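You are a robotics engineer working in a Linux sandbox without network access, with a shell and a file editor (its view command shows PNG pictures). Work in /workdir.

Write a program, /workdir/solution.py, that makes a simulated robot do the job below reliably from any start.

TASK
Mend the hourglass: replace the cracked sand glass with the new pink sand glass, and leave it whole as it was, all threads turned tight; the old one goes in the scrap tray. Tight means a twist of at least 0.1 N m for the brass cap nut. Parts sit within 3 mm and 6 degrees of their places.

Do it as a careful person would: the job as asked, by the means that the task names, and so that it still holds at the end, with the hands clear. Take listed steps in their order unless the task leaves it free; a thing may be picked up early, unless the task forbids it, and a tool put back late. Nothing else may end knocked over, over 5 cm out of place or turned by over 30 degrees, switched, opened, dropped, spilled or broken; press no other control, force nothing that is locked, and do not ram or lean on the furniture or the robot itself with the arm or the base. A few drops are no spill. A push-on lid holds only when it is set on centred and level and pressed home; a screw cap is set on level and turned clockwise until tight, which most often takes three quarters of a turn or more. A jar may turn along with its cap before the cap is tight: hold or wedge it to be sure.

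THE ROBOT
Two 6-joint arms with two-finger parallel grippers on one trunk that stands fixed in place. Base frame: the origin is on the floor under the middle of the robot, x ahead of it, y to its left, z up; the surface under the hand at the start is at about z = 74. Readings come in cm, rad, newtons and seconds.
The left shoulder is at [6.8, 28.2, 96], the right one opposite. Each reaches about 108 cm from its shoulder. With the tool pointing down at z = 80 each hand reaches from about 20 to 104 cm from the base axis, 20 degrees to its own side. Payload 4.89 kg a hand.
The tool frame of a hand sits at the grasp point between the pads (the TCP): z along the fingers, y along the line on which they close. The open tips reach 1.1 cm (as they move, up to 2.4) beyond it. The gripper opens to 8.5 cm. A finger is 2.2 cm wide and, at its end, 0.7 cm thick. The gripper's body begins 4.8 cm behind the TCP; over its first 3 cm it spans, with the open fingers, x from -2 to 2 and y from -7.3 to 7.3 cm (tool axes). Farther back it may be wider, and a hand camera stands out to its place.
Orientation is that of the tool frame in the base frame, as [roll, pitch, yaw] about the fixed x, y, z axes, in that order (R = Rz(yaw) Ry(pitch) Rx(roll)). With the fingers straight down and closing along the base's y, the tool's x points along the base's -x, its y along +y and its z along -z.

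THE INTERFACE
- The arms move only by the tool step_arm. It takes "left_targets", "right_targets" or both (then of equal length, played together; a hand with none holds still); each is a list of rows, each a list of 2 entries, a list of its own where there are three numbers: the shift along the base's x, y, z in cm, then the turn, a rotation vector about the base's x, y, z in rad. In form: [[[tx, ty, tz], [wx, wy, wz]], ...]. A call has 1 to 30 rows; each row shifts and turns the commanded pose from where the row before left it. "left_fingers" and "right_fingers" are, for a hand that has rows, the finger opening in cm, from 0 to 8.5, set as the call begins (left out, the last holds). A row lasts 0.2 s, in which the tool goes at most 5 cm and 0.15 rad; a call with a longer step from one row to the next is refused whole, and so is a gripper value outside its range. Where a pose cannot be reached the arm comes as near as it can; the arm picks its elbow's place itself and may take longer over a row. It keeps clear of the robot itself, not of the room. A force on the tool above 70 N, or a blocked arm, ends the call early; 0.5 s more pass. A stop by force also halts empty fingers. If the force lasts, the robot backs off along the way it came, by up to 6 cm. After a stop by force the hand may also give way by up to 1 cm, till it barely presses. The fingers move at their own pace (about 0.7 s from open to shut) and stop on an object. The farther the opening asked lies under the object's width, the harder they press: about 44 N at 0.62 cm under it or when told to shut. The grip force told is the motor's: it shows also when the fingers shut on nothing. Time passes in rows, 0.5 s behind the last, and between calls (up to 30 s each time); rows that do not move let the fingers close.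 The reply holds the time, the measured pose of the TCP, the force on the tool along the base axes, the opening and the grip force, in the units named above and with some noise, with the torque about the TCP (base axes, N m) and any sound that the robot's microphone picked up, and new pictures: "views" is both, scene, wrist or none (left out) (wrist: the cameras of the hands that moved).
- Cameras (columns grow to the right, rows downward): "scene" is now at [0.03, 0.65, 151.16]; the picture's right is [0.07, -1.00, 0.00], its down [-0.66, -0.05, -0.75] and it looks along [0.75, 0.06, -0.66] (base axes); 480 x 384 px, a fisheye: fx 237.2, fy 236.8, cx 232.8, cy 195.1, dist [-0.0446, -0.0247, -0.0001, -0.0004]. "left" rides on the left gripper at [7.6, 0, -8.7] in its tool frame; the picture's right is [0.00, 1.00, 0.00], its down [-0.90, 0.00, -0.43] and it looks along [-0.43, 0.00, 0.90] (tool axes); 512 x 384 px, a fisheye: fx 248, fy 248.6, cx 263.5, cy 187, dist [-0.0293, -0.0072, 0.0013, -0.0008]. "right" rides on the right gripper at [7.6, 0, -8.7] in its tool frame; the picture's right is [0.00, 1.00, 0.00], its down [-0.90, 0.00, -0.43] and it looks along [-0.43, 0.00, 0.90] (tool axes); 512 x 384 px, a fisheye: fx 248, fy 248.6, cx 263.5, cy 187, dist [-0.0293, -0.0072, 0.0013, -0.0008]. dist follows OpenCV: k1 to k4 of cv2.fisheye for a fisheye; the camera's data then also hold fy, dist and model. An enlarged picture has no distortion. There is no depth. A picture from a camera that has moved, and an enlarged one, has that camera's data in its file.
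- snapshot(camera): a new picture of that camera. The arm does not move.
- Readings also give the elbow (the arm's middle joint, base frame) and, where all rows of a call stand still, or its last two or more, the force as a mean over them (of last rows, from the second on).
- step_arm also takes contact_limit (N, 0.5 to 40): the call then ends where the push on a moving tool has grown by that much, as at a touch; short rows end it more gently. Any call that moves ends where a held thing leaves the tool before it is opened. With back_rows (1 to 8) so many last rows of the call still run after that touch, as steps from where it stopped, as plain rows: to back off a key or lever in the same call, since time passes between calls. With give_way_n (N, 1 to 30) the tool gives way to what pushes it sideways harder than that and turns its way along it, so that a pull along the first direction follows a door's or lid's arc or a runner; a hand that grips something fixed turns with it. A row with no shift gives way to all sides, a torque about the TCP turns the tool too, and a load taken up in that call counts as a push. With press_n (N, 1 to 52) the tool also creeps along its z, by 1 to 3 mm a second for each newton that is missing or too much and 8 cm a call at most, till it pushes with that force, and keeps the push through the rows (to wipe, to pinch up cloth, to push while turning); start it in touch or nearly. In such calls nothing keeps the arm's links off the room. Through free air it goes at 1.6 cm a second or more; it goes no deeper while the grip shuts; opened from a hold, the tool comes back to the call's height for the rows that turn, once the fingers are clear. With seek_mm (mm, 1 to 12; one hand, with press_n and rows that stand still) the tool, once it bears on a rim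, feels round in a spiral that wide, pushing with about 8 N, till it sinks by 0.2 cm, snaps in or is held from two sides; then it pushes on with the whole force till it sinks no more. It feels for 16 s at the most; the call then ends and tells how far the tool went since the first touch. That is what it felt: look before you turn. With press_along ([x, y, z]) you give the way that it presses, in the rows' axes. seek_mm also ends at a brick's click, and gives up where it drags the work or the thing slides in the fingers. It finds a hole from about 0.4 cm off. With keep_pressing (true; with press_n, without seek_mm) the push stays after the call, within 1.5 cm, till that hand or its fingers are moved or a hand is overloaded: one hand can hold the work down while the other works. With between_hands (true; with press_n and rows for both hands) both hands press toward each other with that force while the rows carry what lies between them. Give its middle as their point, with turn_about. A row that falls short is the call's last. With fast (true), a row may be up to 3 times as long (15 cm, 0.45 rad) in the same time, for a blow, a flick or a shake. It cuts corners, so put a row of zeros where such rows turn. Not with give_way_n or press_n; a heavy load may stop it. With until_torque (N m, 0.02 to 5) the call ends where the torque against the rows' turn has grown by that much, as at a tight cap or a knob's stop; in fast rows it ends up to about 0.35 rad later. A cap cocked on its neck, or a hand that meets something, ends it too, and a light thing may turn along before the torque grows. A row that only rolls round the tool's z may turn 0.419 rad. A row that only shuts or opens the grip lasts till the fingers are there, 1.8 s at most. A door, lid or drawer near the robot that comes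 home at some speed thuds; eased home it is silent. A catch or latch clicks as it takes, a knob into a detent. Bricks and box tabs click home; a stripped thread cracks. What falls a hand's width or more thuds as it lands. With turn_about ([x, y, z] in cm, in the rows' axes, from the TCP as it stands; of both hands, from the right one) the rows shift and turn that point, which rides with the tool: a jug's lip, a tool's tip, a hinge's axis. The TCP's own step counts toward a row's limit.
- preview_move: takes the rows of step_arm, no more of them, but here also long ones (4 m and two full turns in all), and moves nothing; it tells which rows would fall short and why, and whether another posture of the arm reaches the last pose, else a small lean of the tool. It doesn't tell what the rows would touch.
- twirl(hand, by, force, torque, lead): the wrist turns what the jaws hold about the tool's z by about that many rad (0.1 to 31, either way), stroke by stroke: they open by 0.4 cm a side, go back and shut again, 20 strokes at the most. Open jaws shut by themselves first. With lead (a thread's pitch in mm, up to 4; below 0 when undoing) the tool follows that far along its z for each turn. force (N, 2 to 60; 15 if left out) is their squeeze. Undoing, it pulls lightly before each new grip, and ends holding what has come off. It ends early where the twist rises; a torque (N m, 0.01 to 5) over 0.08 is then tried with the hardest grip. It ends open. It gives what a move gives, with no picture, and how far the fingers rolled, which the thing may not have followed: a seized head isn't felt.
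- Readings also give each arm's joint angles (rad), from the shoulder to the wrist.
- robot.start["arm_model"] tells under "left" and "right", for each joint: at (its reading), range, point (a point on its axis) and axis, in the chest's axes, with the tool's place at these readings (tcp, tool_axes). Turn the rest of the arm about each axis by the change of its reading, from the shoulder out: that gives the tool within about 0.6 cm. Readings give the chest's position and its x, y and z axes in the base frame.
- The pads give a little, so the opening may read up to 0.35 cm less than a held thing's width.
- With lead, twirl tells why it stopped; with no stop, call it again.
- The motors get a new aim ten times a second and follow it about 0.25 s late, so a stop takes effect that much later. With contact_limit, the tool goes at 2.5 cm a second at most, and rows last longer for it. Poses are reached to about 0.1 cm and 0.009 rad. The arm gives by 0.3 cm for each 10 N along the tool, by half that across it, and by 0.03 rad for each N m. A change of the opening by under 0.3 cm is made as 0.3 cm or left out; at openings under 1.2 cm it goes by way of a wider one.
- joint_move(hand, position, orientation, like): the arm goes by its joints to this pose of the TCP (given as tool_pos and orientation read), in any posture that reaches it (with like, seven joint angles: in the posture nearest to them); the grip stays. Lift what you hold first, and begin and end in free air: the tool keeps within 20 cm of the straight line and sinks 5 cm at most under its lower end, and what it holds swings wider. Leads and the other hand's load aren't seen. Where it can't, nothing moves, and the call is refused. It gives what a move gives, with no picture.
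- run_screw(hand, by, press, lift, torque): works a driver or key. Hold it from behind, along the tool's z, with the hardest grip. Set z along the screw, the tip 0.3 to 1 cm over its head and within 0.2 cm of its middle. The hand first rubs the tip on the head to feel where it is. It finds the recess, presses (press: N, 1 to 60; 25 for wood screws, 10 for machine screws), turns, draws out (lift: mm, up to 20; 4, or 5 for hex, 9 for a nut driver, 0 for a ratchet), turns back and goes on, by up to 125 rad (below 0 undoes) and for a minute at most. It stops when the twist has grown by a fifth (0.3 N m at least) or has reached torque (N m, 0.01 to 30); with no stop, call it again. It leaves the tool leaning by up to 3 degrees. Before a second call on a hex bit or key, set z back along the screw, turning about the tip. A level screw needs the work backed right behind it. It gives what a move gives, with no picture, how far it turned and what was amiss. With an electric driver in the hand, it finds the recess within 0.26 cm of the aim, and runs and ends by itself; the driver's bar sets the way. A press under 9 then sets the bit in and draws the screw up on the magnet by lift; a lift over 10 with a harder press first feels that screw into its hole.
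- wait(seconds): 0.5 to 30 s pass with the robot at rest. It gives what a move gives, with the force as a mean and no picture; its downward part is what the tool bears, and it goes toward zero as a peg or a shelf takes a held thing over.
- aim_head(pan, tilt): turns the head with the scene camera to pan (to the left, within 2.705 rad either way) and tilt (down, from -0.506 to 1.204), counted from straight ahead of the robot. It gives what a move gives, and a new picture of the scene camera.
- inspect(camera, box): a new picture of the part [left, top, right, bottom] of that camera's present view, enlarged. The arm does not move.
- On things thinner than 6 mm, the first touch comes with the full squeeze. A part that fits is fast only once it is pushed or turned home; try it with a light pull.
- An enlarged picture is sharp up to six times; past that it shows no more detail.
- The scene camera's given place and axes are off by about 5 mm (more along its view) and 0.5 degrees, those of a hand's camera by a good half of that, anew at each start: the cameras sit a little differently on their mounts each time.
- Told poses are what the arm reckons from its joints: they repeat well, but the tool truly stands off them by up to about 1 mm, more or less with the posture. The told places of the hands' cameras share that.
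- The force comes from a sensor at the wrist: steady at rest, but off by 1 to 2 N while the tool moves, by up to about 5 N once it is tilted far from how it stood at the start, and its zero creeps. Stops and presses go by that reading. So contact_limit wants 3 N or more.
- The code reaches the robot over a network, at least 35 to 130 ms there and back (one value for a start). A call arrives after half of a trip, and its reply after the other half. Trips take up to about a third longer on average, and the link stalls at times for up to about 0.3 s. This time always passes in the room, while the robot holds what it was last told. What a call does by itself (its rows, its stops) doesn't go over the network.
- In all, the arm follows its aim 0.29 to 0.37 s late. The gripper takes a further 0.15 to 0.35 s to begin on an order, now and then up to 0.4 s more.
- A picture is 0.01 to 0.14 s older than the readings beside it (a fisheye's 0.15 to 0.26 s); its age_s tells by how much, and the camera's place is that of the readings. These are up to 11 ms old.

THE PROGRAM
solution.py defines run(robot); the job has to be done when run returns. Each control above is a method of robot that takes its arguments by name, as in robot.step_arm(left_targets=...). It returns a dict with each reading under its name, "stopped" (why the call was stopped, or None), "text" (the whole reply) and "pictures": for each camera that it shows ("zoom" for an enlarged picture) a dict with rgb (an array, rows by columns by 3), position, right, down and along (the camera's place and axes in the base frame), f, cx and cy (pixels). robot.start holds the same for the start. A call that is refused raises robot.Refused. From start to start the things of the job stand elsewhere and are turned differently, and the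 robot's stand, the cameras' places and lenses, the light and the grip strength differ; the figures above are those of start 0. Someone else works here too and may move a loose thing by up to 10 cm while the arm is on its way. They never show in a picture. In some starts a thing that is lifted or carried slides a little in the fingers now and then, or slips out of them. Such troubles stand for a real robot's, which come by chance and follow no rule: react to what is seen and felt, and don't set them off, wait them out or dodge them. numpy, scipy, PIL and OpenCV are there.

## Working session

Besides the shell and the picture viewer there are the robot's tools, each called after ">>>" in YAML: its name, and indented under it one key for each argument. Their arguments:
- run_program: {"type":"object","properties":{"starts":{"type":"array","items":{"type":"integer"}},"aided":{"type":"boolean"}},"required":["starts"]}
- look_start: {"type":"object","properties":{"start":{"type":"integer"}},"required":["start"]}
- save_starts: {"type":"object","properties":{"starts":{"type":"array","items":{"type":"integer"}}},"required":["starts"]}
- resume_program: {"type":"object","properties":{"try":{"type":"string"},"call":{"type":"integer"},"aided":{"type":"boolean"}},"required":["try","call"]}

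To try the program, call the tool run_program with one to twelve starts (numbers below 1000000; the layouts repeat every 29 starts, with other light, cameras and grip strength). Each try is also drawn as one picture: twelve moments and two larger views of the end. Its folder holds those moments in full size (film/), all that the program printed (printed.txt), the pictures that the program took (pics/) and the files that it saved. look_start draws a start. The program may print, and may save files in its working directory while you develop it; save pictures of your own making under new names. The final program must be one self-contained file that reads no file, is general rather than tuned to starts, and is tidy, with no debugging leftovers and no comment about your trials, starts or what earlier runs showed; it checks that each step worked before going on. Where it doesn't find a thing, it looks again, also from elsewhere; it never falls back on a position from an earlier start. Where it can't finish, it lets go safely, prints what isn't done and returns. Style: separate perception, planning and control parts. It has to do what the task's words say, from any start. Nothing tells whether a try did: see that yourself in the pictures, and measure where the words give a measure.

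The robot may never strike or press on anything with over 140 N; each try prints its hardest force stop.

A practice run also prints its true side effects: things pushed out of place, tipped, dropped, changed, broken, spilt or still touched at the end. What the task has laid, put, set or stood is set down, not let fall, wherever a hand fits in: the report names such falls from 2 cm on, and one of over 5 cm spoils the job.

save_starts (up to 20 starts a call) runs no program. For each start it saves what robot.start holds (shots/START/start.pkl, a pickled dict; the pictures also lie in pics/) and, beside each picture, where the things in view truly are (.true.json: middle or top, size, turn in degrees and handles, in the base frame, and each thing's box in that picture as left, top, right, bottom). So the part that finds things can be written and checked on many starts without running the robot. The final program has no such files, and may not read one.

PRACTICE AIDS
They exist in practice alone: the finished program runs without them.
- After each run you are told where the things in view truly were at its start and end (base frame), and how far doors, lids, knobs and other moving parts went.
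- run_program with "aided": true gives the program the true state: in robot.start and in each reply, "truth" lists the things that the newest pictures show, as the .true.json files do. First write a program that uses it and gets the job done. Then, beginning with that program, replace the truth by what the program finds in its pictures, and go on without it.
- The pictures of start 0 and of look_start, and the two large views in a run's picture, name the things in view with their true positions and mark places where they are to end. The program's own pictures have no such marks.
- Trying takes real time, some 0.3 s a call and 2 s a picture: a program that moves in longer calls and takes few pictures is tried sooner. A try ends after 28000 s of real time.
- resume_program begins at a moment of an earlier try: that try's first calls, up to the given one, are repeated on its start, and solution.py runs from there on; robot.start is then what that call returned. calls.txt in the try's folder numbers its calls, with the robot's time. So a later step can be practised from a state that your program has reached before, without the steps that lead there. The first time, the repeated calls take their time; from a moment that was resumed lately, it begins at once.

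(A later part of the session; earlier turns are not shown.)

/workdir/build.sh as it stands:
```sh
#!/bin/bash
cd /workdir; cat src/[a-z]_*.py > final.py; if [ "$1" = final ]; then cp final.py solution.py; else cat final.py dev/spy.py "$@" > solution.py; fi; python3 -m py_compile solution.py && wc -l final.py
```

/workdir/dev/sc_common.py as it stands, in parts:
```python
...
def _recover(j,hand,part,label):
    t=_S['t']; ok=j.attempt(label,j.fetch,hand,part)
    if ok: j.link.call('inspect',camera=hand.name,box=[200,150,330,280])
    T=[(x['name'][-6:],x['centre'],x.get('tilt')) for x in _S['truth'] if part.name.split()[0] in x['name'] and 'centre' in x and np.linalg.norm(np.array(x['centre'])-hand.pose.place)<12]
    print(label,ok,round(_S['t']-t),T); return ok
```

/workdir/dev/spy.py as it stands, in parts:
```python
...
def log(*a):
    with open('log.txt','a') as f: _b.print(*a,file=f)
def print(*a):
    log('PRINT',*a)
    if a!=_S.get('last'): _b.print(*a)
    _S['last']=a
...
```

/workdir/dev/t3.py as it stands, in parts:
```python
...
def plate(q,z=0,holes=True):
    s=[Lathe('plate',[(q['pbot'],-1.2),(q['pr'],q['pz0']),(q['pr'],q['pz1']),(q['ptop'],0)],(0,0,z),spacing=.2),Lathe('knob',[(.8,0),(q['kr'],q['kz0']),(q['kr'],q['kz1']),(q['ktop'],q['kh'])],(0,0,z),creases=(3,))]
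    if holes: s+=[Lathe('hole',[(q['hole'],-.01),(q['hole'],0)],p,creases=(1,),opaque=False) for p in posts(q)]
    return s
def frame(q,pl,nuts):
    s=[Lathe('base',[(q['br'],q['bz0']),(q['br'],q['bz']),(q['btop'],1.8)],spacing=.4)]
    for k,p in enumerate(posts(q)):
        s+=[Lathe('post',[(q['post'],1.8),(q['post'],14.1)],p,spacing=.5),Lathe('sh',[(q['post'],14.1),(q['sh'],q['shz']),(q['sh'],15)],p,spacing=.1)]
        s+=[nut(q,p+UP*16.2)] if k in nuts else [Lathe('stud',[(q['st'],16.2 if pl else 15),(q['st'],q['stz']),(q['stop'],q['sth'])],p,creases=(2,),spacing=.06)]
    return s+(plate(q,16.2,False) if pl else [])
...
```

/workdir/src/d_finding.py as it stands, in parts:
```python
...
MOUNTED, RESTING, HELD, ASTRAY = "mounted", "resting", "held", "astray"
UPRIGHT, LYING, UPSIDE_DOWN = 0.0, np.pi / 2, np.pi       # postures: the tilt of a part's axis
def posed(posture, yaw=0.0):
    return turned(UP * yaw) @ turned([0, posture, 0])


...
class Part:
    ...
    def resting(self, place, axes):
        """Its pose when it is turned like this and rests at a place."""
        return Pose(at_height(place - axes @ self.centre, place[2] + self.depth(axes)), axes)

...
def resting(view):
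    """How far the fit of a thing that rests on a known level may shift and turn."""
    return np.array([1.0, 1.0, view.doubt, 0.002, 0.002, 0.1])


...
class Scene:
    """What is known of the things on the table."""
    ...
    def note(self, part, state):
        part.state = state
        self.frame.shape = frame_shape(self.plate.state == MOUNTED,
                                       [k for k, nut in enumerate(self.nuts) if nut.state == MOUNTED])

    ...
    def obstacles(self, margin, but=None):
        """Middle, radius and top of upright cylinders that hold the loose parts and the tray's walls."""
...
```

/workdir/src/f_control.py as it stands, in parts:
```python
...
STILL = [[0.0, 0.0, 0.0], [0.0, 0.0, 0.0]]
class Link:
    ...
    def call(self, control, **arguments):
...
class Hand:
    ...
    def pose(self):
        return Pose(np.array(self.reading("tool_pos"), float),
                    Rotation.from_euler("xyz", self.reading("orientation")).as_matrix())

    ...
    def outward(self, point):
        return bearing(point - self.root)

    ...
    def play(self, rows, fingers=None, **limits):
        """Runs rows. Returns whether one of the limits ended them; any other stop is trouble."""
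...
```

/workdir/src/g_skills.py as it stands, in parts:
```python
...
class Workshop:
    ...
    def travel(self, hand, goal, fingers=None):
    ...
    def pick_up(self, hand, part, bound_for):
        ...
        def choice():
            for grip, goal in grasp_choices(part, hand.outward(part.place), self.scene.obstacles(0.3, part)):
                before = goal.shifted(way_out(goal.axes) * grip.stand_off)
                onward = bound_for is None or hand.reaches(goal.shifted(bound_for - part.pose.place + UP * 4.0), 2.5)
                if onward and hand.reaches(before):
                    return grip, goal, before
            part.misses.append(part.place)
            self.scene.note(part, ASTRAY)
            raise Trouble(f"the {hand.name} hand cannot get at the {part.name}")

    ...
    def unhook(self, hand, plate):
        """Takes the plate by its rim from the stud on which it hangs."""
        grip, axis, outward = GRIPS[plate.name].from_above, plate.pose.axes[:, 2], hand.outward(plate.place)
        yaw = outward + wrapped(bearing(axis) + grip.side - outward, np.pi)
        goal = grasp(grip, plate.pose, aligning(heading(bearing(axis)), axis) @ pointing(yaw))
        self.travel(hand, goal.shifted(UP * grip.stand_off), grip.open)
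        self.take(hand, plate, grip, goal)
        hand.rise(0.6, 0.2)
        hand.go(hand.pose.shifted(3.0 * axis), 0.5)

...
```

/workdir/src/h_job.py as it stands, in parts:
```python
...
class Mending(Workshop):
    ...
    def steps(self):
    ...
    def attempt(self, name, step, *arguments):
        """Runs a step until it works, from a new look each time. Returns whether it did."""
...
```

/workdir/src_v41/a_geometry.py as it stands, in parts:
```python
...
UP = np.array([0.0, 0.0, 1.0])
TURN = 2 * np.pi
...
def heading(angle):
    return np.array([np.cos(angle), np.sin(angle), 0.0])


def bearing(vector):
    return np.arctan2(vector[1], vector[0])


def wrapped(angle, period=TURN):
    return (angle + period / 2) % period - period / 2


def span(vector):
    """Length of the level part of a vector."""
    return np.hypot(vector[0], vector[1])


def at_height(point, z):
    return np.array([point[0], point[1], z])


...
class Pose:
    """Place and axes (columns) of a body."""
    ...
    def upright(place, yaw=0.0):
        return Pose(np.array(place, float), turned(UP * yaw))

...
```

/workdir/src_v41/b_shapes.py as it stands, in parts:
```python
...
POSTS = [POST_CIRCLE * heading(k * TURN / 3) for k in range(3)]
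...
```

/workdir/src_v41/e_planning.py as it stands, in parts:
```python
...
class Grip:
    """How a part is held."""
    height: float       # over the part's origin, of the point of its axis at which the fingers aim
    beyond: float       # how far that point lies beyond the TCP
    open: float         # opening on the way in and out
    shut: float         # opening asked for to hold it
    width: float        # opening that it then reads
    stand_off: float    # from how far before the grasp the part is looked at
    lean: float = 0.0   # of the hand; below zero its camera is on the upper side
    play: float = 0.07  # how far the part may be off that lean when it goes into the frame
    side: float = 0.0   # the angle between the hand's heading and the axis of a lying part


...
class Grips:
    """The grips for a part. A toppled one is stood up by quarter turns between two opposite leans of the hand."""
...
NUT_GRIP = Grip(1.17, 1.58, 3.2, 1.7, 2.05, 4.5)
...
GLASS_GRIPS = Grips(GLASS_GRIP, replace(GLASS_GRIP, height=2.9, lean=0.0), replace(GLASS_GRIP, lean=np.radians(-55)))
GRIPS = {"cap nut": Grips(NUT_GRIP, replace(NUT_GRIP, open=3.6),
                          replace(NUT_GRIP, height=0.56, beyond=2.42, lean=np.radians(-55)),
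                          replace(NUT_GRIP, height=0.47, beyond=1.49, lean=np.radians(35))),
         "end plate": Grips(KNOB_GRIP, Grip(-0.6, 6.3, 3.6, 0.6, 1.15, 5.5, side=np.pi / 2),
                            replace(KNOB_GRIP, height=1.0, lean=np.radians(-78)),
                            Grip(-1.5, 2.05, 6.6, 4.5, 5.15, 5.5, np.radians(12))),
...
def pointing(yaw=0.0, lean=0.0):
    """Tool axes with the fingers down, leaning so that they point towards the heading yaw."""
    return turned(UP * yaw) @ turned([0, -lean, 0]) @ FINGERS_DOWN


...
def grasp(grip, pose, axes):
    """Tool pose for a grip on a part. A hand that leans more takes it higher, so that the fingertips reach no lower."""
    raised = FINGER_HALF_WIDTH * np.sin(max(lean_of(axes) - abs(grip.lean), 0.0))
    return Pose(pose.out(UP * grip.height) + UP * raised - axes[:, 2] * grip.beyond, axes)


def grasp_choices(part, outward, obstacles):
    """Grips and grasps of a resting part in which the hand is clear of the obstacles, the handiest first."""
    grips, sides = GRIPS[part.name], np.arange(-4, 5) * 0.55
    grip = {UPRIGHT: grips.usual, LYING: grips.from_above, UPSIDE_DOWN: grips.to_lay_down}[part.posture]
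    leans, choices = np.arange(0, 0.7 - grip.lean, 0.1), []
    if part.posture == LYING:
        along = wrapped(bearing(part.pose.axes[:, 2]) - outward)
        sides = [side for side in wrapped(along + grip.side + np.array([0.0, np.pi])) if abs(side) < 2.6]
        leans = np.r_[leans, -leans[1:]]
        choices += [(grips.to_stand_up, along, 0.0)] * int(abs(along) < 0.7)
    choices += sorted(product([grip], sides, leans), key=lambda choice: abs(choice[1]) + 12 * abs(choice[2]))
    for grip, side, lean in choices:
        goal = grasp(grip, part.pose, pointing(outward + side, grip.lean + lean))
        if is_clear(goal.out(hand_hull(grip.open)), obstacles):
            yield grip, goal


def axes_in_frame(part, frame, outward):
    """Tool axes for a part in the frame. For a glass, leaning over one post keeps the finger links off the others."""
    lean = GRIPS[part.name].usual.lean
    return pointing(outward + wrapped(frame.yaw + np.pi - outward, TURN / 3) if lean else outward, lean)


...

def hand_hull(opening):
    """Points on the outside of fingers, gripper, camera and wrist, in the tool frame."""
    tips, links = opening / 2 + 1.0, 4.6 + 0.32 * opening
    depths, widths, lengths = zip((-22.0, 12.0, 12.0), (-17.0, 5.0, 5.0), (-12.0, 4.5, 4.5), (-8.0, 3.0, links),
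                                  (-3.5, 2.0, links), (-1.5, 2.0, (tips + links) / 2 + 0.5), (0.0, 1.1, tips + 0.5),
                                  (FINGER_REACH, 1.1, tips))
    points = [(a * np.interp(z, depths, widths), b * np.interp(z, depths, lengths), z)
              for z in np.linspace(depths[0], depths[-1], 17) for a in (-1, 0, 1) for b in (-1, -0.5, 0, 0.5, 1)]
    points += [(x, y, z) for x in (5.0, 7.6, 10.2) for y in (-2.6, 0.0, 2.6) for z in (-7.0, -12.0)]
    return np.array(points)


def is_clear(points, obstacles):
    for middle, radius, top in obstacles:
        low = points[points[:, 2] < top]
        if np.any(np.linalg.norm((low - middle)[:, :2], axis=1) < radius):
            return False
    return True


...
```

```bash
cd /workdir && cat dev/res.py dev/sc_common.py; echo ------; tail -n +$(( $(wc -l < dev/sc_common.py) + 1 )) dev/sc3.py; grep -n "STATE" runs/041_start107/log.txt | tail -3; sed -n '436,450p' runs/041_start107/calls.txt | cut -c1-120
```

```text
# res.py RUN K scenario.py : solution.py = final + spy + restored state + scenario (defines scenario(job, steps))
import sys,pickle,base64,zlib,subprocess
run,k,scen=sys.argv[1],int(sys.argv[2]),sys.argv[3]
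raw=open(f'runs/{run}/state_{k:02d}.pkl','rb').read(); d=pickle.loads(raw)
subprocess.run(['./build.sh'])
glue=f'''
import pickle as _pk,base64 as _b64,zlib as _z
_D=_pk.loads(_z.decompress(_b64.b64decode({base64.b64encode(zlib.compress(raw))!r})))
def run(robot):
    d=_D; _S['resumed']=True; spy=_Spy(robot); now=robot.start
    lens=lambda l:{{k:(np.zeros(v,'u1') if k=='rgb' else v) for k,v in l.items()}}
    spy.start=dict(d['start'],pictures={{k:lens(v) for k,v in d['lenses'].items()}})
    j=Mending(spy); s=j.scene; j.link.readings.update(now); j.link.at_rest=False; j.head.lens=lens(d['head']); P=lambda p: p and Pose(*p)
    t=np.arange(-TABLE_RADIUS,TABLE_RADIUS,0.5); pts=TABLE_MIDDLE+np.stack([*np.meshgrid(t,t),np.zeros((len(t),)*2)],-1)
    s.table_level=d['level']; s.table=(pts.reshape(-1,3),d['bare']/4); s.tray=P(d['tray'])
    for p,(st,pose) in zip(_parts(j),d['parts']): p.pose=P(pose); s.note(p,{{'standing':'resting'}}.get(st,st))
    for h in (j.left,j.right): h.mount_error[:],h.calibrated=d['hands'][h.name]
    j.work_place,j.home,j.carrier,j.bad_spots=d['work'],P(d['home']),getattr(j,d['carrier']),d['bad']
    steps=j.steps(); steps=steps[[x[0] for x in steps].index(d['name']):]
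    scenario(j,steps); log('END',_S['t'],_t.process_time())
'''
open('solution.py','a').write(glue+open(scen).read())
print(d['name'],'call',d['call'])
def _drop(j,hand,part,at,v=(0,0,0)):
    j.fetch(hand,part); j.travel(hand,Pose(np.array(at,float),hand.pose.axes))
    try: hand.play([[np.array(v,float),np.zeros(3)]]*4,hand.grip.open+0.6)
    except Trouble as t: log('DROPPED',t)
    j.link.call('wait',seconds=2)
def _lay(j,hand,part,flip=False):
    "upright -> lying (flip: and on to upside down)"
    G=GRIPS[part.name]; g=replace(G.to_stand_up,lean=G.to_stand_up.lean+LYING)
    j.fetch(hand,part); place,yaw=j.turning_place(hand); j.set_down(hand,part.resting(place,np.eye(3)),pointing(yaw,hand.grip.lean))
    j.find(hand,part,lambda p:grasp(g,p,pointing(yaw,g.lean)).shifted(UP*g.stand_off),g.open)
    j.take(hand,part,g,grasp(g,part.pose,pointing(yaw,g.lean))); hand.rise(1.5); j.check_hold(hand)
    j.set_down(hand,part.resting(place,posed(LYING,yaw)),pointing(yaw,g.lean-LYING)); log('LAID')
    if flip:
        g=G.from_above; ax=pointing(yaw+g.side)
        j.find(hand,part,lambda p:grasp(g,p,ax).shifted(UP*g.stand_off),g.open); ax=pointing(bearing(part.pose.axes[:,2])+g.side)
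        j.take(hand,part,g,grasp(g,part.pose,ax)); hand.rise(1.5); j.check_hold(hand)
        j.set_down(hand,part.resting(place,posed(LYING,yaw+np.pi)),turned(UP*(yaw+np.pi-bearing(part.pose.axes[:,2])))@hand.pose.axes)
        g=replace(G.to_lay_down,lean=G.to_lay_down.lean-LYING); ax=pointing(yaw,g.lean)
        j.find(hand,part,lambda p:grasp(g,p,ax).shifted(way_out(ax)*g.stand_off),g.open); ax=pointing(bearing(-part.pose.axes[:,2]),g.lean)
        j.take(hand,part,g,grasp(g,part.pose,ax).shifted(UP*0.6)); hand.rise(1.5); j.check_hold(hand)
        j.set_down(hand,part.resting(place,posed(UPSIDE_DOWN)),pointing(yaw,g.lean+LYING)); log('FLIPPED')
def _forget(j,part):
    part.pose=Pose(part.place+[2,-3,8.]); j.scene.note(part,ASTRAY)
def _recover(j,hand,part,label):
    t=_S['t']; ok=j.attempt(label,j.fetch,hand,part)
    if ok: j.link.call('inspect',camera=hand.name,box=[200,150,330,280])
    T=[(x['name'][-6:],x['centre'],x.get('tilt')) for x in _S['truth'] if part.name.split()[0] in x['name'] and 'centre' in x and np.linalg.norm(np.array(x['centre'])-hand.pose.place)<12]
    print(label,ok,round(_S['t']-t),T); return ok
------
def scenario(j,steps):
    h=j.left; s=j.scene; n=s.new_glass
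    def once(f,*a):
        try: f(*a)
        except Trouble as t: print('prep',t); log('TB',' < '.join(f.name for f in _tb.extract_tb(_s.exc_info()[2])[::-1])); j.free_fingers()
    j.attempt('off',j.take_plate_off)
    j.attempt('out',j.take_out,h,n)
    once(_lay,j,h,n); _forget(j,n); _recover(j,h,n,'pink lying')
    f=s.frame.pose.place
    j.attempt('in',j.put_new_glass_in)
501:STATE 10 put the pink glass in call 388
559:STATE 11 put the end plate on call 427
719:STATE 12 let go safely call 450
436 781.7 s step_arm
437 784.2 s step_arm
438 786.2 s step_arm
439 788.0 s step_arm
440 789.1 s wait
441 789.2 s inspect
442 791.2 s step_arm
443 792.5 s step_arm
444 793.9 s step_arm
445 795.7 s step_arm
446 796.8 s wait
447 796.9 s inspect
448 803.2 s step_arm
449 804.3 s wait
450 804.4 s inspect
```

```bash
cd /workdir && cat dev/sc_common.py - > dev/sc5.py <<'E'
def scenario(j,steps):
    s=j.scene; s.plate.pose=Pose(np.array([61,-13.5,88.])); s.note(s.plate,ASTRAY)
    for st in steps:
        if not j.attempt(*st): print('FAILED',st[0]); return
    print('done')
E
python dev/res.py 041_start107 11 dev/sc5.py
```

```text
1825 final.py
put the end plate on call 427
```

>>> resume_program:
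  try: "041_start107"
  call: 443

```text
start 107: the program ran to its end; ended at 1458 s after 388 calls; force stops 0; side effects: none; picture: runs/042_start107/film.png
truly, at the start (base frame, cm): hourglass frame middle [80.5, 6.0, 83.2], turned -90.0 degrees; pink sand glass middle [86.5, 19.0, 81.2], turned -90.0 degrees; hourglass end plate middle [80.5, 6.0, 90.7], turned -90.0 degrees; brass cap nut middle [85.2, 6.0, 91.9], turned -90.0 degrees; brass cap nut middle [78.2, 10.0, 91.9], turned -90.0 degrees; cracked sand glass middle [80.5, 6.0, 83.0], turned -90.0 degrees; scrap tray top [83.5, -14.0, 75.1], turned -90.0 degrees
truly, at the end (base frame, cm): hourglass frame middle [62.1, 7.5, 82.5], turned -89.0 degrees; pink sand glass middle [62.1, 7.6, 82.3], turned -133.0 degrees; hourglass end plate middle [62.1, 7.6, 90.0], turned -89.0 degrees; brass cap nut middle [66.8, 7.6, 91.2], turned 146.0 degrees; brass cap nut middle [59.7, 11.5, 91.2], turned 158.0 degrees; brass cap nut middle [60.2, 6.8, 91.2], turned -167.0 degrees; cracked sand glass middle [82.0, -14.5, 81.6], turned -129.0 degrees; scrap tray top [83.5, -14.0, 75.1], turned -90.0 degrees; scrap tray middle [83.5, -14.0, 76.2], turned -90.0 degrees; blue work board middle [83.5, 6.0, 74.3], turned -90.0 degrees
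Trouble in 'screw nut 3 tight': the cap nut has left the fingers.
Trouble in 'screw nut 3 tight': the left hand cannot get at the cap nut.
FAILED screw nut 3 tight
```

```bash
cd /workdir && n=$(grep -n "left the fingers" runs/042_start107/log.txt | head -1 | cut -d: -f1); sed -n "$((n-22)),\$p" runs/042_start107/log.txt | awk '!/FIT/ || ($0 ~ /s=0\.[4-9]/)' | sed -e 's/tilt=\[[^]]*\]//' | cut -c1-190 | head -90; ls runs/042_start107/pics | tail -30 | grep png
```

```text
   FIT nut [59.81 11.63 90.24] yaw 0.9 tilt 0.1 d=[-0.   -0.01 -0.  ] s=0.66 err= w=3.24 nut:0.66
   FIT nut [59.8  11.63 90.25] yaw 0.9 tilt 0.1 d=[-0.01 -0.01 -0.29] s=0.65 err= w=3.24 nut:0.65
   NUTHEIGHT -0.0010882523264399424
== STEP screw nut 3 tight 1277.9
[264] travel.cross.go l t=1280.7 p=[59.71, 11.6, 99.03]  q6=0.3 F=[-1.6, -0.2, -0.4] Mz=0.02 w=3.24 g=0.0  
[265] travel.cross.go l t=1282.2 p=[62.05, 25.54, 99.02]  q6=-0.236 F=[-1.2, -0.3, -0.3] Mz=0.02 w=3.24 g=0.1  
[266] find.travel.go l t=1288.0 p=[62.03, 25.5, 86.29]  q6=-0.225 F=[-2.2, 0.3, -0.3] Mz=0.03 w=3.24 g=0.1  
[267] find.travel.go l t=1290.8 p=[62.0, 25.49, 81.29]  q6=-0.236 F=[-1.6, -0.1, 0.4] Mz=0.03 w=3.24 g=0.1  
[269] view_round.look.enlarge ZOOM {'camera': 'left', 'box': [218, 148, 308, 238]}
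   FIT nut [61.99 25.54 74.05] yaw -152.3 tilt 0.0 d=[-0.    0.01  0.01] s=0.68 err= w=3.24 nut:0.68
[271] pick_up.take.go l t=1293.2 p=[61.99, 25.5, 81.3]  q6=-0.236 F=[-2.3, 0.3, 0.7] Mz=0.03 w=3.24 g=0.0  
[272] pick_up.take.go l t=1295.9 p=[62.0, 25.49, 76.75]  q6=-0.225 F=[-2.0, 0.0, 0.4] Mz=0.03 w=3.24 g=0.0  
[273] take.close_on.set_fingers l t=1297.3 p=[61.99, 25.49, 76.74]  q6=-0.225 F=[-1.9, -0.4, 0.9] Mz=0.02 w=2.07 g=11.1  
[274] pick_up.rise.go l t=1299.0 p=[61.96, 25.5, 78.39]  q6=-0.225 F=[-1.9, 0.0, -0.7] Mz=0.01 w=2.07 g=11.0  
[276] view_round.look.enlarge ZOOM {'camera': 'left', 'box': [211, 178, 318, 285]}
   FIT nut [61.99 25.54 75.67] yaw -152.3 tilt 0.2 d=[ 0.03 -0.   -0.02] s=0.72 err= w=2.07 nut:0.72
   FIT nut [61.99 25.54 75.67] yaw -152.3 tilt 0.2 d=[ 0.03 -0.   -0.02] s=0.72 err= w=2.07 nut:0.72
   HOLD cap nut shift [-0.   -0.04  0.04] turn [-0.01 -0.14  0.05] at [0.   0.01 1.57]
[277] travel.cross.go l t=1303.0 p=[61.97, 25.5, 94.93]  q6=-0.225 F=[-1.9, -0.2, -1.1] Mz=0.01 w=2.07 g=10.1  
[278] travel.cross.go l t=1306.1 p=[59.94, 3.54, 96.92]  q6=-0.134 F=[-1.5, 0.6, -0.3] Mz=0.01 w=1.68 g=0.2 STOP stopped in row 12 (left hand): the held thing left the tool; the commanded po
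TB check_grip < play < go < cross < travel < find < insert < start_nut < put_nut_on < st
PRINT Trouble in 'screw nut 3 tight': the cap nut has left the fingers.
[279] scenario.free_fingers.set_fingers l t=1307.5 p=[59.94, 3.55, 96.91]  q6=-0.136 F=[-2.1, 0.7, -0.5] Mz=0.02 w=3.59 g=0.0  
== STEP screw nut 3 tight 1307.5
[280] travel.cross.go l t=1309.0 p=[59.92, 3.56, 97.03]  q6=0.419 F=[-2.0, 0.1, -0.2] Mz=0.02 w=3.2 g=0.1  
[282] view_round.look.enlarge ZOOM {'camera': 'left', 'box': [211, 95, 418, 302]}
   FIT base [62.28  7.67 74.05] yaw 1.7 tilt 0.0 d=[0.06 0.06 0.01] s=0.48 err= w=3.2 base:0.73 knob:0.51 nut1:0.50 plate:0.54 post1:0.66 post2:0.30 stud2:0.27
[283] view_round.look.enlarge ZOOM {'camera': 'left', 'box': [217, 153, 307, 243]}
   NUTHEIGHT None
[284] travel.cross.go l t=1311.6 p=[59.9, 3.56, 99.98]  q6=0.417 F=[-1.5, 0.1, 0.2] Mz=0.01 w=3.2 g=0.1  
[285] travel.cross.go l t=1313.3 p=[52.63, 8.71, 109.98]  q6=-0.236 F=[-1.7, -0.1, -0.6] Mz=0.0 w=8.46 g=0.0  
[287] view_round.look.enlarge ZOOM {'camera': 'left', 'box': [142, 24, 387, 270]}
   FIT nut [60.3   6.93 90.24] yaw -167.8 tilt 0.0 d=[-0.3   0.14 -0.  ] s=0.49 err= w=8.46 nut:0.49
   FIT nut [60.36  6.9  92.24] yaw 12.2 tilt 180.0 d=[-0.25  0.11  0.  ] s=0.48 err= w=8.46 nut:0.48
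   FIT nut [55.77 13.34 91.29] yaw -78.2 tilt 90.0 d=[-0.15 -0.05  0.  ] s=0.41 err= w=8.46 nut:0.41
TB choice < <lambda> < find < pick_up < fetch < start_nut < put_nut_on < st
PRINT Trouble in 'screw nut 3 tight': the left hand cannot get at the cap nut.
== STEP screw nut 3 tight 1313.3
[288] travel.cross.go l t=1317.5 p=[60.1, 3.54, 99.09]  q6=0.417 F=[-2.8, 0.2, -0.1] Mz=0.01 w=3.24 g=0.1  
[289] find.travel.go l t=1319.1 p=[60.04, 3.55, 96.93]  q6=0.414 F=[-1.5, 0.0, 0.0] Mz=0.04 w=3.24 g=0.0  
[291] view_round.look.enlarge ZOOM {'camera': 'left', 'box': [213, 95, 420, 303]}
   FIT base [62.31  7.63 74.05] yaw 1.7 tilt 0.0 d=[ 0.02 -0.04  0.01] s=0.48 err= w=3.24 base:0.75 knob:0.48 nut1:0.52 plate:0.53 post2:0.20 stud2:0.26
[292] view_round.look.enlarge ZOOM {'camera': 'left', 'box': [217, 152, 307, 242]}
   NUTHEIGHT None
[293] travel.cross.go l t=1321.7 p=[60.02, 3.56, 98.96]  q6=0.414 F=[-2.8, -0.3, -0.6] Mz=0.01 w=3.24 g=0.1  
[294] travel.cross.go l t=1323.5 p=[52.69, 11.85, 110.1]  q6=-0.246 F=[-1.2, -0.2, -0.9] Mz=0.0 w=8.5 g=0.0  
[296] view_round.look.enlarge ZOOM {'camera': 'left', 'box': [141, 25, 386, 271]}
   FIT nut [60.3   6.89 90.24] yaw -167.8 tilt 0.0 d=[-0.13  0.14 -0.  ] s=0.45 err= w=8.5 nut:0.45
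   FIT nut [60.36  6.84 92.24] yaw 12.2 tilt 180.0 d=[-0.07  0.09 -0.  ] s=0.41 err= w=8.5 nut:0.41
TB choice < <lambda> < find < pick_up < fetch < start_nut < put_nut_on < st
PRINT Trouble in 'screw nut 3 tight': the left hand cannot get at the cap nut.
== STEP screw nut 3 tight 1323.5
[297] travel.cross.go l t=1327.6 p=[60.05, 3.4, 98.98]  q6=0.414 F=[-2.0, -0.1, -0.1] Mz=0.03 w=3.24 g=0.0  
[298] find.travel.go l t=1329.2 p=[60.14, 3.52, 97.02]  q6=0.415 F=[-1.5, 0.1, -0.1] Mz=0.02 w=3.24 g=0.1  
[300] view_round.look.enlarge ZOOM {'camera': 'left', 'box': [212, 93, 420, 301]}
   FIT base [62.29  7.65 74.05] yaw 1.8 tilt 0.0 d=[-0.02  0.02  0.01] s=0.48 err= w=3.24 base:0.75 knob:0.47 nut1:0.49 plate:0.54 post2:0.30 stud2:0.30
[301] view_round.look.enlarge ZOOM {'camera': 'left', 'box': [218, 150, 308, 240]}
   NUTHEIGHT None
[302] travel.cross.go l t=1331.8 p=[60.14, 3.54, 99.04]  q6=0.415 F=[-1.8, -0.1, -0.2] Mz=0.01 w=3.24 g=0.1  
[303] travel.cross.go l t=1333.7 p=[49.45, 17.92, 110.05]  q6=-0.274 F=[-1.8, -0.3, 0.1] Mz=0.02 w=8.46 g=0.0  
[305] view_round.look.enlarge ZOOM {'camera': 'left', 'box': [139, 24, 385, 270]}
   FIT nut [60.27  6.88 90.24] yaw 12.2 tilt 0.0 d=[-0.   0.1 -0. ] s=0.52 err= w=8.46 nut:0.52
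   FIT nut [59.68  7.77 91.29] yaw 124.1 tilt 90.0 d=[-0.15  0.2  -0.  ] s=0.46 err= w=8.46 nut:0.46
   FIT nut [55.31 11.74 91.29] yaw 67.9 tilt 90.0 d=[-0.05  0.09  0.  ] s=0.40 err= w=8.46 nut:0.40
   FIT nut [55.81 13.56 91.29] yaw -112.9 tilt 90.0 d=[-0.32  0.06 -0.  ] s=0.43 err= w=8.46 nut:0.43
[307] travel.cross.go l t=1337.8 p=[55.22, 12.86, 99.04]  q6=-0.255 F=[-1.3, -0.2, 0.3] Mz=0.05 w=3.2 g=0.0  
[308] find.travel.go l t=1343.7 p=[55.19, 12.87, 86.48]  q6=-0.255 F=[-1.2, -0.6, 1.0] Mz=0.05 w=3.2 g=0.0  
[309] find.travel.go l t=1346.4 p=[55.16, 12.9, 81.44]  q6=-0.255 F=[-1.4, -0.8, 0.4] Mz=0.07 w=3.2 g=0.1  
[311] view_round.look.enlarge ZOOM {'camera': 'left', 'box': [217, 134, 307, 224]}
[312] travel.cross.go l t=1349.6 p=[55.15, 12.92, 99.02]  q6=-0.255 F=[-1.3, -0.6, -0.3] Mz=0.06 w=3.24 g=0.1  
[313] travel.cross.go l t=1351.2 p=[47.64, 17.24, 110.04]  q6=-0.279 F=[-1.5, -0.6, -0.4] Mz=0.01 w=8.5 g=0.1  
[315] view_round.look.enlarge ZOOM {'camera': 'left', 'box': [140, 24, 386, 270]}
   FIT nut [60.28  6.85 90.24] yaw 12.2 tilt 0.0 d=[-0.1   0.06 -0.  ] s=0.50 err= w=8.5 nut:0.50
   FIT nut [59.66  5.96 91.29] yaw 46.2 tilt 90.0 d=[-0.1   0.02 -0.  ] s=0.46 err= w=8.5 nut:0.46
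   FIT nut [61.07  7.42 91.29] yaw -134.2 tilt 90.0 d=[-0.11  0.06 -0.  ] s=0.40 err= w=8.5 nut:0.40
   FIT nut [60.31  6.85 92.24] yaw -167.8 tilt 180.0 d=[-0.08  0.06 -0.  ] s=0.42 err= w=8.5 nut:0.42
   FIT nut [55.01 11.51 91.29] yaw 64.4 tilt 90.0 d=[ 0.08 -0.01  0.  ] s=0.40 err= w=8.5 nut:0.40
[317] travel.cross.go l t=1355.4 p=[55.05, 15.49, 99.13]  q6=-0.269 F=[-0.5, -1.5, 0.6] Mz=0.14 w=3.16 g=0.0  
[318] find.travel.go l t=1361.3 p=[55.02, 15.48, 86.2]  q6=-0.267 F=[0.2, -1.7, 1.1] Mz=0.14 w=3.16 g=0.0  
[319] find.travel.go l t=1364.0 p=[55.01, 15.46, 81.28]  q6=-0.276 F=[-0.1, -1.5, 1.0] Mz=0.14 w=3.16 g=0.0  
[321] view_round.look.enlarge ZOOM {'camera': 'left', 'box': [219, 109, 309, 199]}
[322] travel.cross.go l t=1367.2 p=[54.94, 15.48, 99.04]  q6=-0.276 F=[-0.1, -1.2, 0.1] Mz=0.1 w=3.16 g=0.1  
[323] travel.cross.go l t=1369.1 p=[47.86, 19.3, 110.04]  q6=-0.283 F=[-1.6, 0.2, -0.6] Mz=0.01 w=8.5 g=0.0  
[325] view_round.look.enlarge ZOOM {'camera': 'left', 'box': [139, 26, 385, 272]}
   FIT nut [60.29  6.86 90.24] yaw -167.8 tilt 0.0 d=[-0.1   0.07 -0.  ] s=0.46 err= w=8.5 nut:0.46
   FIT nut [59.67  7.75 91.29] yaw -55.4 tilt 90.0 d=[-0.27  0.18 -0.  ] s=0.42 err= w=8.5 nut:0.42
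[326] travel.cross.go l t=1373.7 p=[47.46, 11.58, 110.04]  q6=0.778 F=[-1.7, 0.2, -0.5] Mz=0.01 w=8.5 g=0.0  
[328] view_round.look.enlarge ZOOM {'camera': 'left', 'box': [141, 25, 386, 271]}
   FIT nut [60.27  6.85 90.24] yaw -167.8 tilt 0.0 d=[-0.24 -0.02 -0.  ] s=0.52 err= w=8.5 nut:0.52
   FIT nut [60.3   6.84 92.24] yaw 12.2 tilt 180.0 d=[-0.41 -0.03 -0.  ] s=0.49 err= w=8.5 nut:0.49
827_zoom.png
830_zoom.png
833_zoom.png
837_zoom.png
841_zoom.png
842_zoom.png
846_zoom.png
850_zoom.png
851_zoom.png
855_zoom.png
863_zoom.png
870_zoom.png
875_zoom.png
880_zoom.png
888_zoom.png
```

View /workdir/runs/042_start107/film.png

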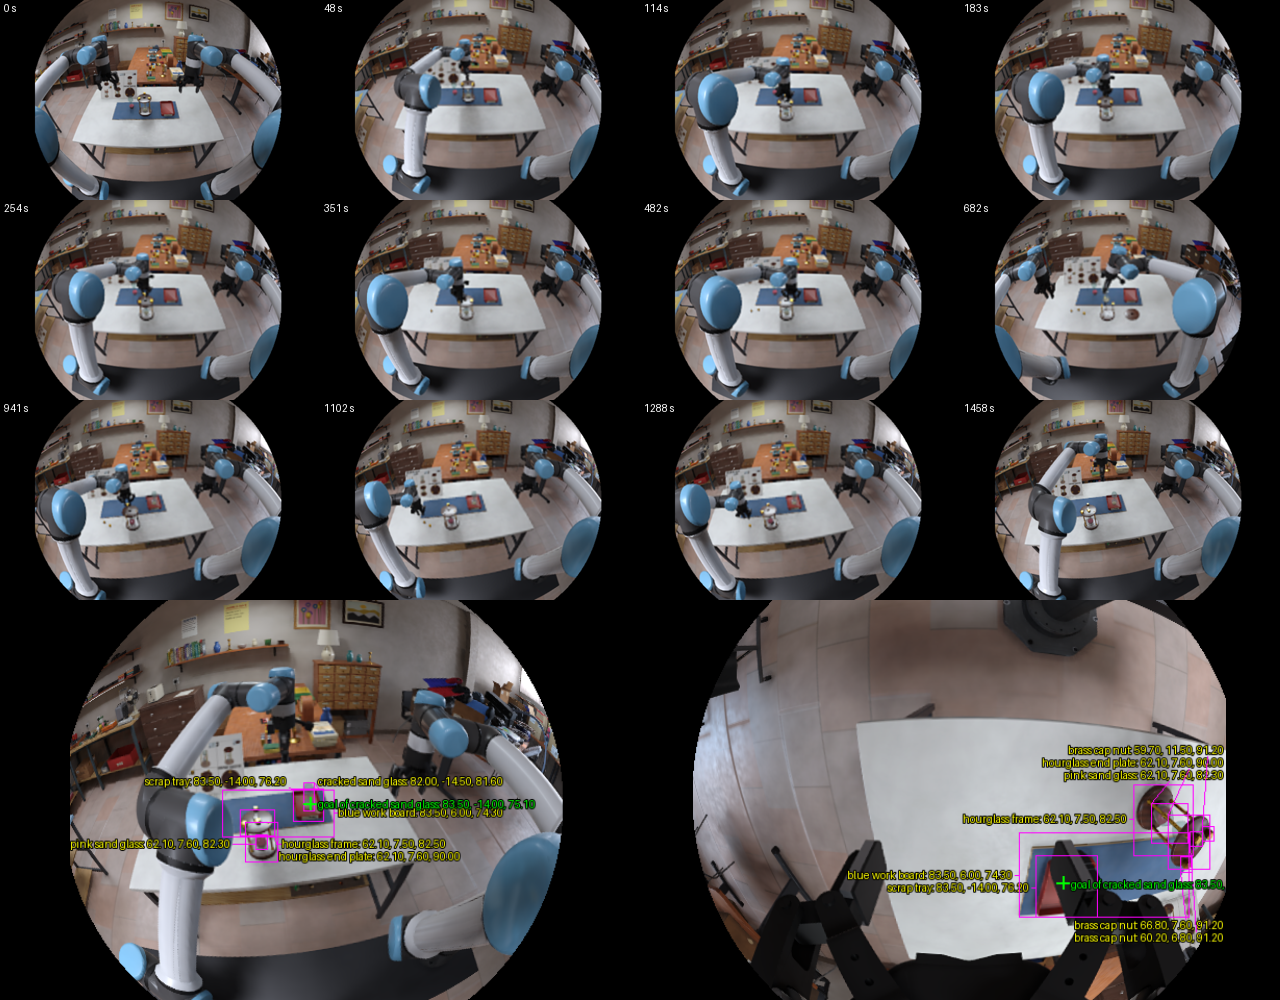

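```bash
cd /workdir && cat > dev/g1.py <<'E'
import glob,sys
for _f in sorted(glob.glob('/workdir/src/[a-e]_*.py')): exec(open(_f).read())
rng=np.random.default_rng(0)
def trial(posture,mounted,where):
    sc=Scene(74.); sc.tray=Pose(np.array([84,-30,74.7])); sc.frame.pose=Pose.upright([62,7,74.],rng.uniform(0,TURN)); sc.note(sc.new_glass,MOUNTED)
    for k,n in enumerate(sc.nuts): sc.note(n,MOUNTED if k<mounted else ASTRAY)
    n=sc.nuts[2]; F=sc.frame.pose
    while True:
        r=rng.uniform(0,5.5**2)**.5 if where=='top' else rng.uniform(7.05,11); p=F.place+r*heading(rng.uniform(0,TURN))
        if where!='top' : break
        if r>2.1 and all(span(p-F.out(q))>(2.1 if k<mounted else 1.35) for k,q in enumerate(POSTS)): break
    n.pose=n.resting(at_height(p,sc.plate_level if where=='top' else 74.),posed(posture,rng.uniform(0,TURN))); sc.note(n,RESTING)
    out=bearing(p-np.array([6.8,28.2,0]))
    try: return next(grasp_choices(n,out,sc),None) is not None
    except TypeError: return next(grasp_choices(n,out,sc.obstacles(0.3,n)),None) is not None
for where in ('top','side'):
  for posture in (UPRIGHT,LYING,UPSIDE_DOWN):
    print(where,round(posture,1),[np.mean([trial(posture,m,where) for _ in range(40)]) for m in ((0,1,2) if where=='top' else (2,))])
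E
time python dev/g1.py
```

```text
top 0.0 [np.float64(0.95), np.float64(0.825), np.float64(0.625)]
top 1.6 [np.float64(0.5), np.float64(0.6), np.float64(0.275)]
top 3.1 [np.float64(0.925), np.float64(0.675), np.float64(0.575)]
side 0.0 [np.float64(0.725)]
side 1.6 [np.float64(0.475)]
side 3.1 [np.float64(0.775)]
real	0m14.412s
user	0m14.086s
sys	0m0.087s
```

```bash
cd /workdir && python - <<'E'
def sub(f,a,b,n=1):
    s=open(f).read(); assert s.count(a)==n,(f,a,s.count(a)); open(f,'w').write(s.replace(a,b))
P='src/e_planning.py'; G='src/g_skills.py'
sub(P,'''    side: float = 0.0   # the angle between the hand's heading and the axis of a lying part
''','''    sides: tuple = (0.0,)   # angles that may be between the hand's heading and the axis of a lying part
''')
sub(P,'''GRIPS = {"cap nut": Grips(NUT_GRIP, replace(NUT_GRIP, open=3.6),
''','''GRIPS = {"cap nut": Grips(NUT_GRIP, replace(NUT_GRIP, open=3.6, sides=np.radians([0, 90, 15, -15, 75, 105])),
''')
sub(P,"5.5, side=np.pi / 2),","5.5, sides=(np.pi / 2,)),")
sub(G,"bearing(axis) + grip.side - outward","bearing(axis) + grip.sides[0] - outward")
s=open(P).read(); a=s.index('def grasp_choices'); b=s.index('def axes_in_frame')
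s=s[:a]+'''def grasp_choices(part, outward, scene):
    """Grips and grasps of a resting part in which the hand is clear of the other things, the handiest first."""
    grips, leans, choices = GRIPS[part.name], np.arange(0, 0.75, 0.1), []
    grip = {UPRIGHT: grips.usual, LYING: grips.from_above, UPSIDE_DOWN: grips.to_lay_down}[part.posture]
    sides, leans = [(side, abs(side)) for side in np.arange(-11, 12) * 0.25], leans[leans + grip.lean < 0.8]
    if part.posture == LYING:
        along = wrapped(bearing(part.pose.axes[:, 2]) - outward)
        sides = [(side, abs(side) + 3 * rank) for rank, offset in enumerate(grip.sides)
                 for side in wrapped(along + offset + np.array([0.0, np.pi])) if abs(side) < 2.8]
        leans = np.r_[leans, -leans[1:]]
        choices += [(0.0, grips.to_stand_up, along, 0.0)] * int(abs(along) < 0.7)
    choices += [(awkward + 12 * abs(lean), grip, side, lean) for (side, awkward), lean in product(sides, leans)]
    for obstacles in (scene.obstacles(margin, part) for margin in (0.3, 0.0, -0.2)):
        for _, grip, side, lean in sorted(choices, key=lambda choice: choice[0]):
            goal = grasp(grip, part.pose, pointing(outward + side, grip.lean + lean))
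            if is_clear(goal.out(hand_hull(grip.open, grip.width)), obstacles):
                yield grip, goal


'''+s[b:]
open(P,'w').write(s)
sub(P,'''def hand_hull(opening):
    """Points on the outside of fingers, gripper, camera and wrist, in the tool frame."""''','''@lru_cache
def hand_hull(opening, gap=0.0):
    """Points of fingers, gripper, camera and wrist in the tool frame, but for a gap between the fingers."""''')
sub(P,'''    points = [(a * np.interp(z, depths, widths), b * np.interp(z, depths, lengths), z)
              for z in np.linspace(depths[0], depths[-1], 17) for a in (-1, 0, 1) for b in (-1, -0.5, 0, 0.5, 1)]
''','''    points = [(a * np.interp(z, depths, widths), y, z) for z in np.linspace(depths[0], depths[-1], 17)
              for a in (-1, 0, 1) for b in (-1, 1)
              for y in b * np.linspace(gap / 2 * (z > -4), np.interp(z, depths, lengths), 3)]
''')
sub(G,"self.scene.obstacles(0.3, part))","self.scene)")
E
time python dev/g1.py
```

```text
top 0.0 [np.float64(1.0), np.float64(1.0), np.float64(1.0)]
top 1.6 [np.float64(1.0), np.float64(0.95), np.float64(0.925)]
top 3.1 [np.float64(1.0), np.float64(0.975), np.float64(0.95)]
side 0.0 [np.float64(0.975)]
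side 1.6 [np.float64(0.975)]
side 3.1 [np.float64(0.975)]
real	0m5.653s
user	0m5.755s
sys	0m0.045s
```

```bash
cd /workdir && sed -n '719,724p' runs/042_start107/calls.txt; cat dev/sc_common.py - > dev/sc6.py <<'E'
def scenario(j,steps):
    s=j.scene; s.frame.pose=Pose.upright([62.28,7.67,74.05],np.radians(1.7)); s.note(s.plate,MOUNTED)
    s.note(s.nuts[0],MOUNTED); s.note(s.nuts[1],MOUNTED); n=s.nuts[2]; n.pose=Pose(np.array([60,3.5,94.])); s.note(n,ASTRAY); h=j.left
    j.link.call('inspect',camera=h.name,box=[200,150,330,280])
    if not _recover(j,h,n,'at knob'): return
    rng=np.random.default_rng(1)
    for k in range(6):
        f=s.frame.pose.place; a=rng.uniform(0,TURN)
        at=f+3.0*heading(a)+UP*22.5 if k%2==0 else f+8.6*heading(a)+UP*8
        try:
            if k%2:
                ax=pointing(a+np.pi,0.45) if abs(wrapped(a+np.pi-h.outward(f)))<2.5 else pointing(a+np.pi+0.6,0.5)
                j.travel(h,Pose(at,ax))
            else: j.travel(h,Pose(at,pointing(h.outward(f),0.35)))
            h.play([STILL]*4,h.grip.open+0.6)
        except Trouble as t: log('DROPPED',t)
        j.link.call('wait',seconds=2)
        if not _recover(j,h,n,f'drop {k}'): return
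    for st in steps[3:]:
        if not j.attempt(*st): print('FAILED',st[0]); return
    print('done')
E
python dev/res.py 041_start107 11 dev/sc6.py
```

```text
719 1300.3 s inspect
720 1303.0 s step_arm
721 1306.1 s step_arm
722 1307.5 s step_arm
723 1309.0 s step_arm
724 1310.1 s wait
1829 final.py
put the end plate on call 427
```

>>> resume_program:
  try: "042_start107"
  call: 722
  aided: true

```text
start 107: the program ran to its end; ended at 1592 s after 170 calls; force stops 0; side effects: hourglass nut2 is still touched; picture: runs/043_start107/film.png
truly, at the start (base frame, cm): hourglass frame middle [80.5, 6.0, 83.2], turned -90.0 degrees; pink sand glass middle [86.5, 19.0, 81.2], turned -90.0 degrees; hourglass end plate middle [80.5, 6.0, 90.7], turned -90.0 degrees; brass cap nut middle [85.2, 6.0, 91.9], turned -90.0 degrees; brass cap nut middle [78.2, 10.0, 91.9], turned -90.0 degrees; cracked sand glass middle [80.5, 6.0, 83.0], turned -90.0 degrees; scrap tray top [83.5, -14.0, 75.1], turned -90.0 degrees
truly, at the end (base frame, cm): hourglass frame middle [62.2, 7.0, 82.5], turned -76.0 degrees; pink sand glass middle [62.2, 7.1, 82.3], turned -120.0 degrees; hourglass end plate middle [62.3, 7.1, 90.0], turned -76.0 degrees; brass cap nut middle [66.8, 8.2, 91.2], turned 160.0 degrees; brass cap nut middle [60.0, 11.7, 91.2], turned -107.0 degrees; brass cap nut middle [55.5, 8.8, 75.0], turned 172.0 degrees; cracked sand glass middle [82.0, -14.5, 81.6], turned -129.0 degrees; scrap tray top [83.5, -14.0, 75.1], turned -90.0 degrees; blue work board middle [83.5, 6.0, 74.3], turned -90.0 degrees; scrap tray middle [83.5, -14.0, 76.2], turned -90.0 degrees
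at knob True 1336 [('ap nut', [66.6, 8.2, 91.2], 0), ('ap nut', [59.6, 11.6, 91.2], 0), ('ap nut', [60.0, 3.5, 92.1], 0)]
drop 0 True 24 [('ap nut', [66.6, 8.2, 91.2], 0), ('ap nut', [59.6, 11.6, 91.2], 0), ('ap nut', [60.0, 6.7, 92.1], 0)]
drop 1 True 0 [('ap nut', [66.6, 8.2, 91.2], 0), ('ap nut', [69.6, 4.8, 90.2], 29)]
Trouble in 'drop 2': the fingers came down on the cap nut.
drop 2 True 44 [('ap nut', [66.8, 8.2, 91.2], 0), ('ap nut', [60.0, 11.7, 91.2], 0), ('ap nut', [65.0, 9.5, 92.1], 0)]
drop 3 True 0 [('ap nut', [66.8, 8.2, 91.2], 0), ('ap nut', [69.6, 4.6, 90.4], 29)]
drop 4 True 25 [('ap nut', [66.8, 8.2, 91.2], 0), ('ap nut', [60.0, 11.8, 91.2], 0), ('ap nut', [62.4, 9.9, 92.1], 0)]
Trouble in 'drop 5': the left hand cannot get at the cap nut.
Trouble in 'drop 5': something is in the hand's way.
drop 5 False 100 [('ap nut', [60.0, 11.7, 91.2], 0), ('ap nut', [55.5, 8.8, 75.0], 87)]
```

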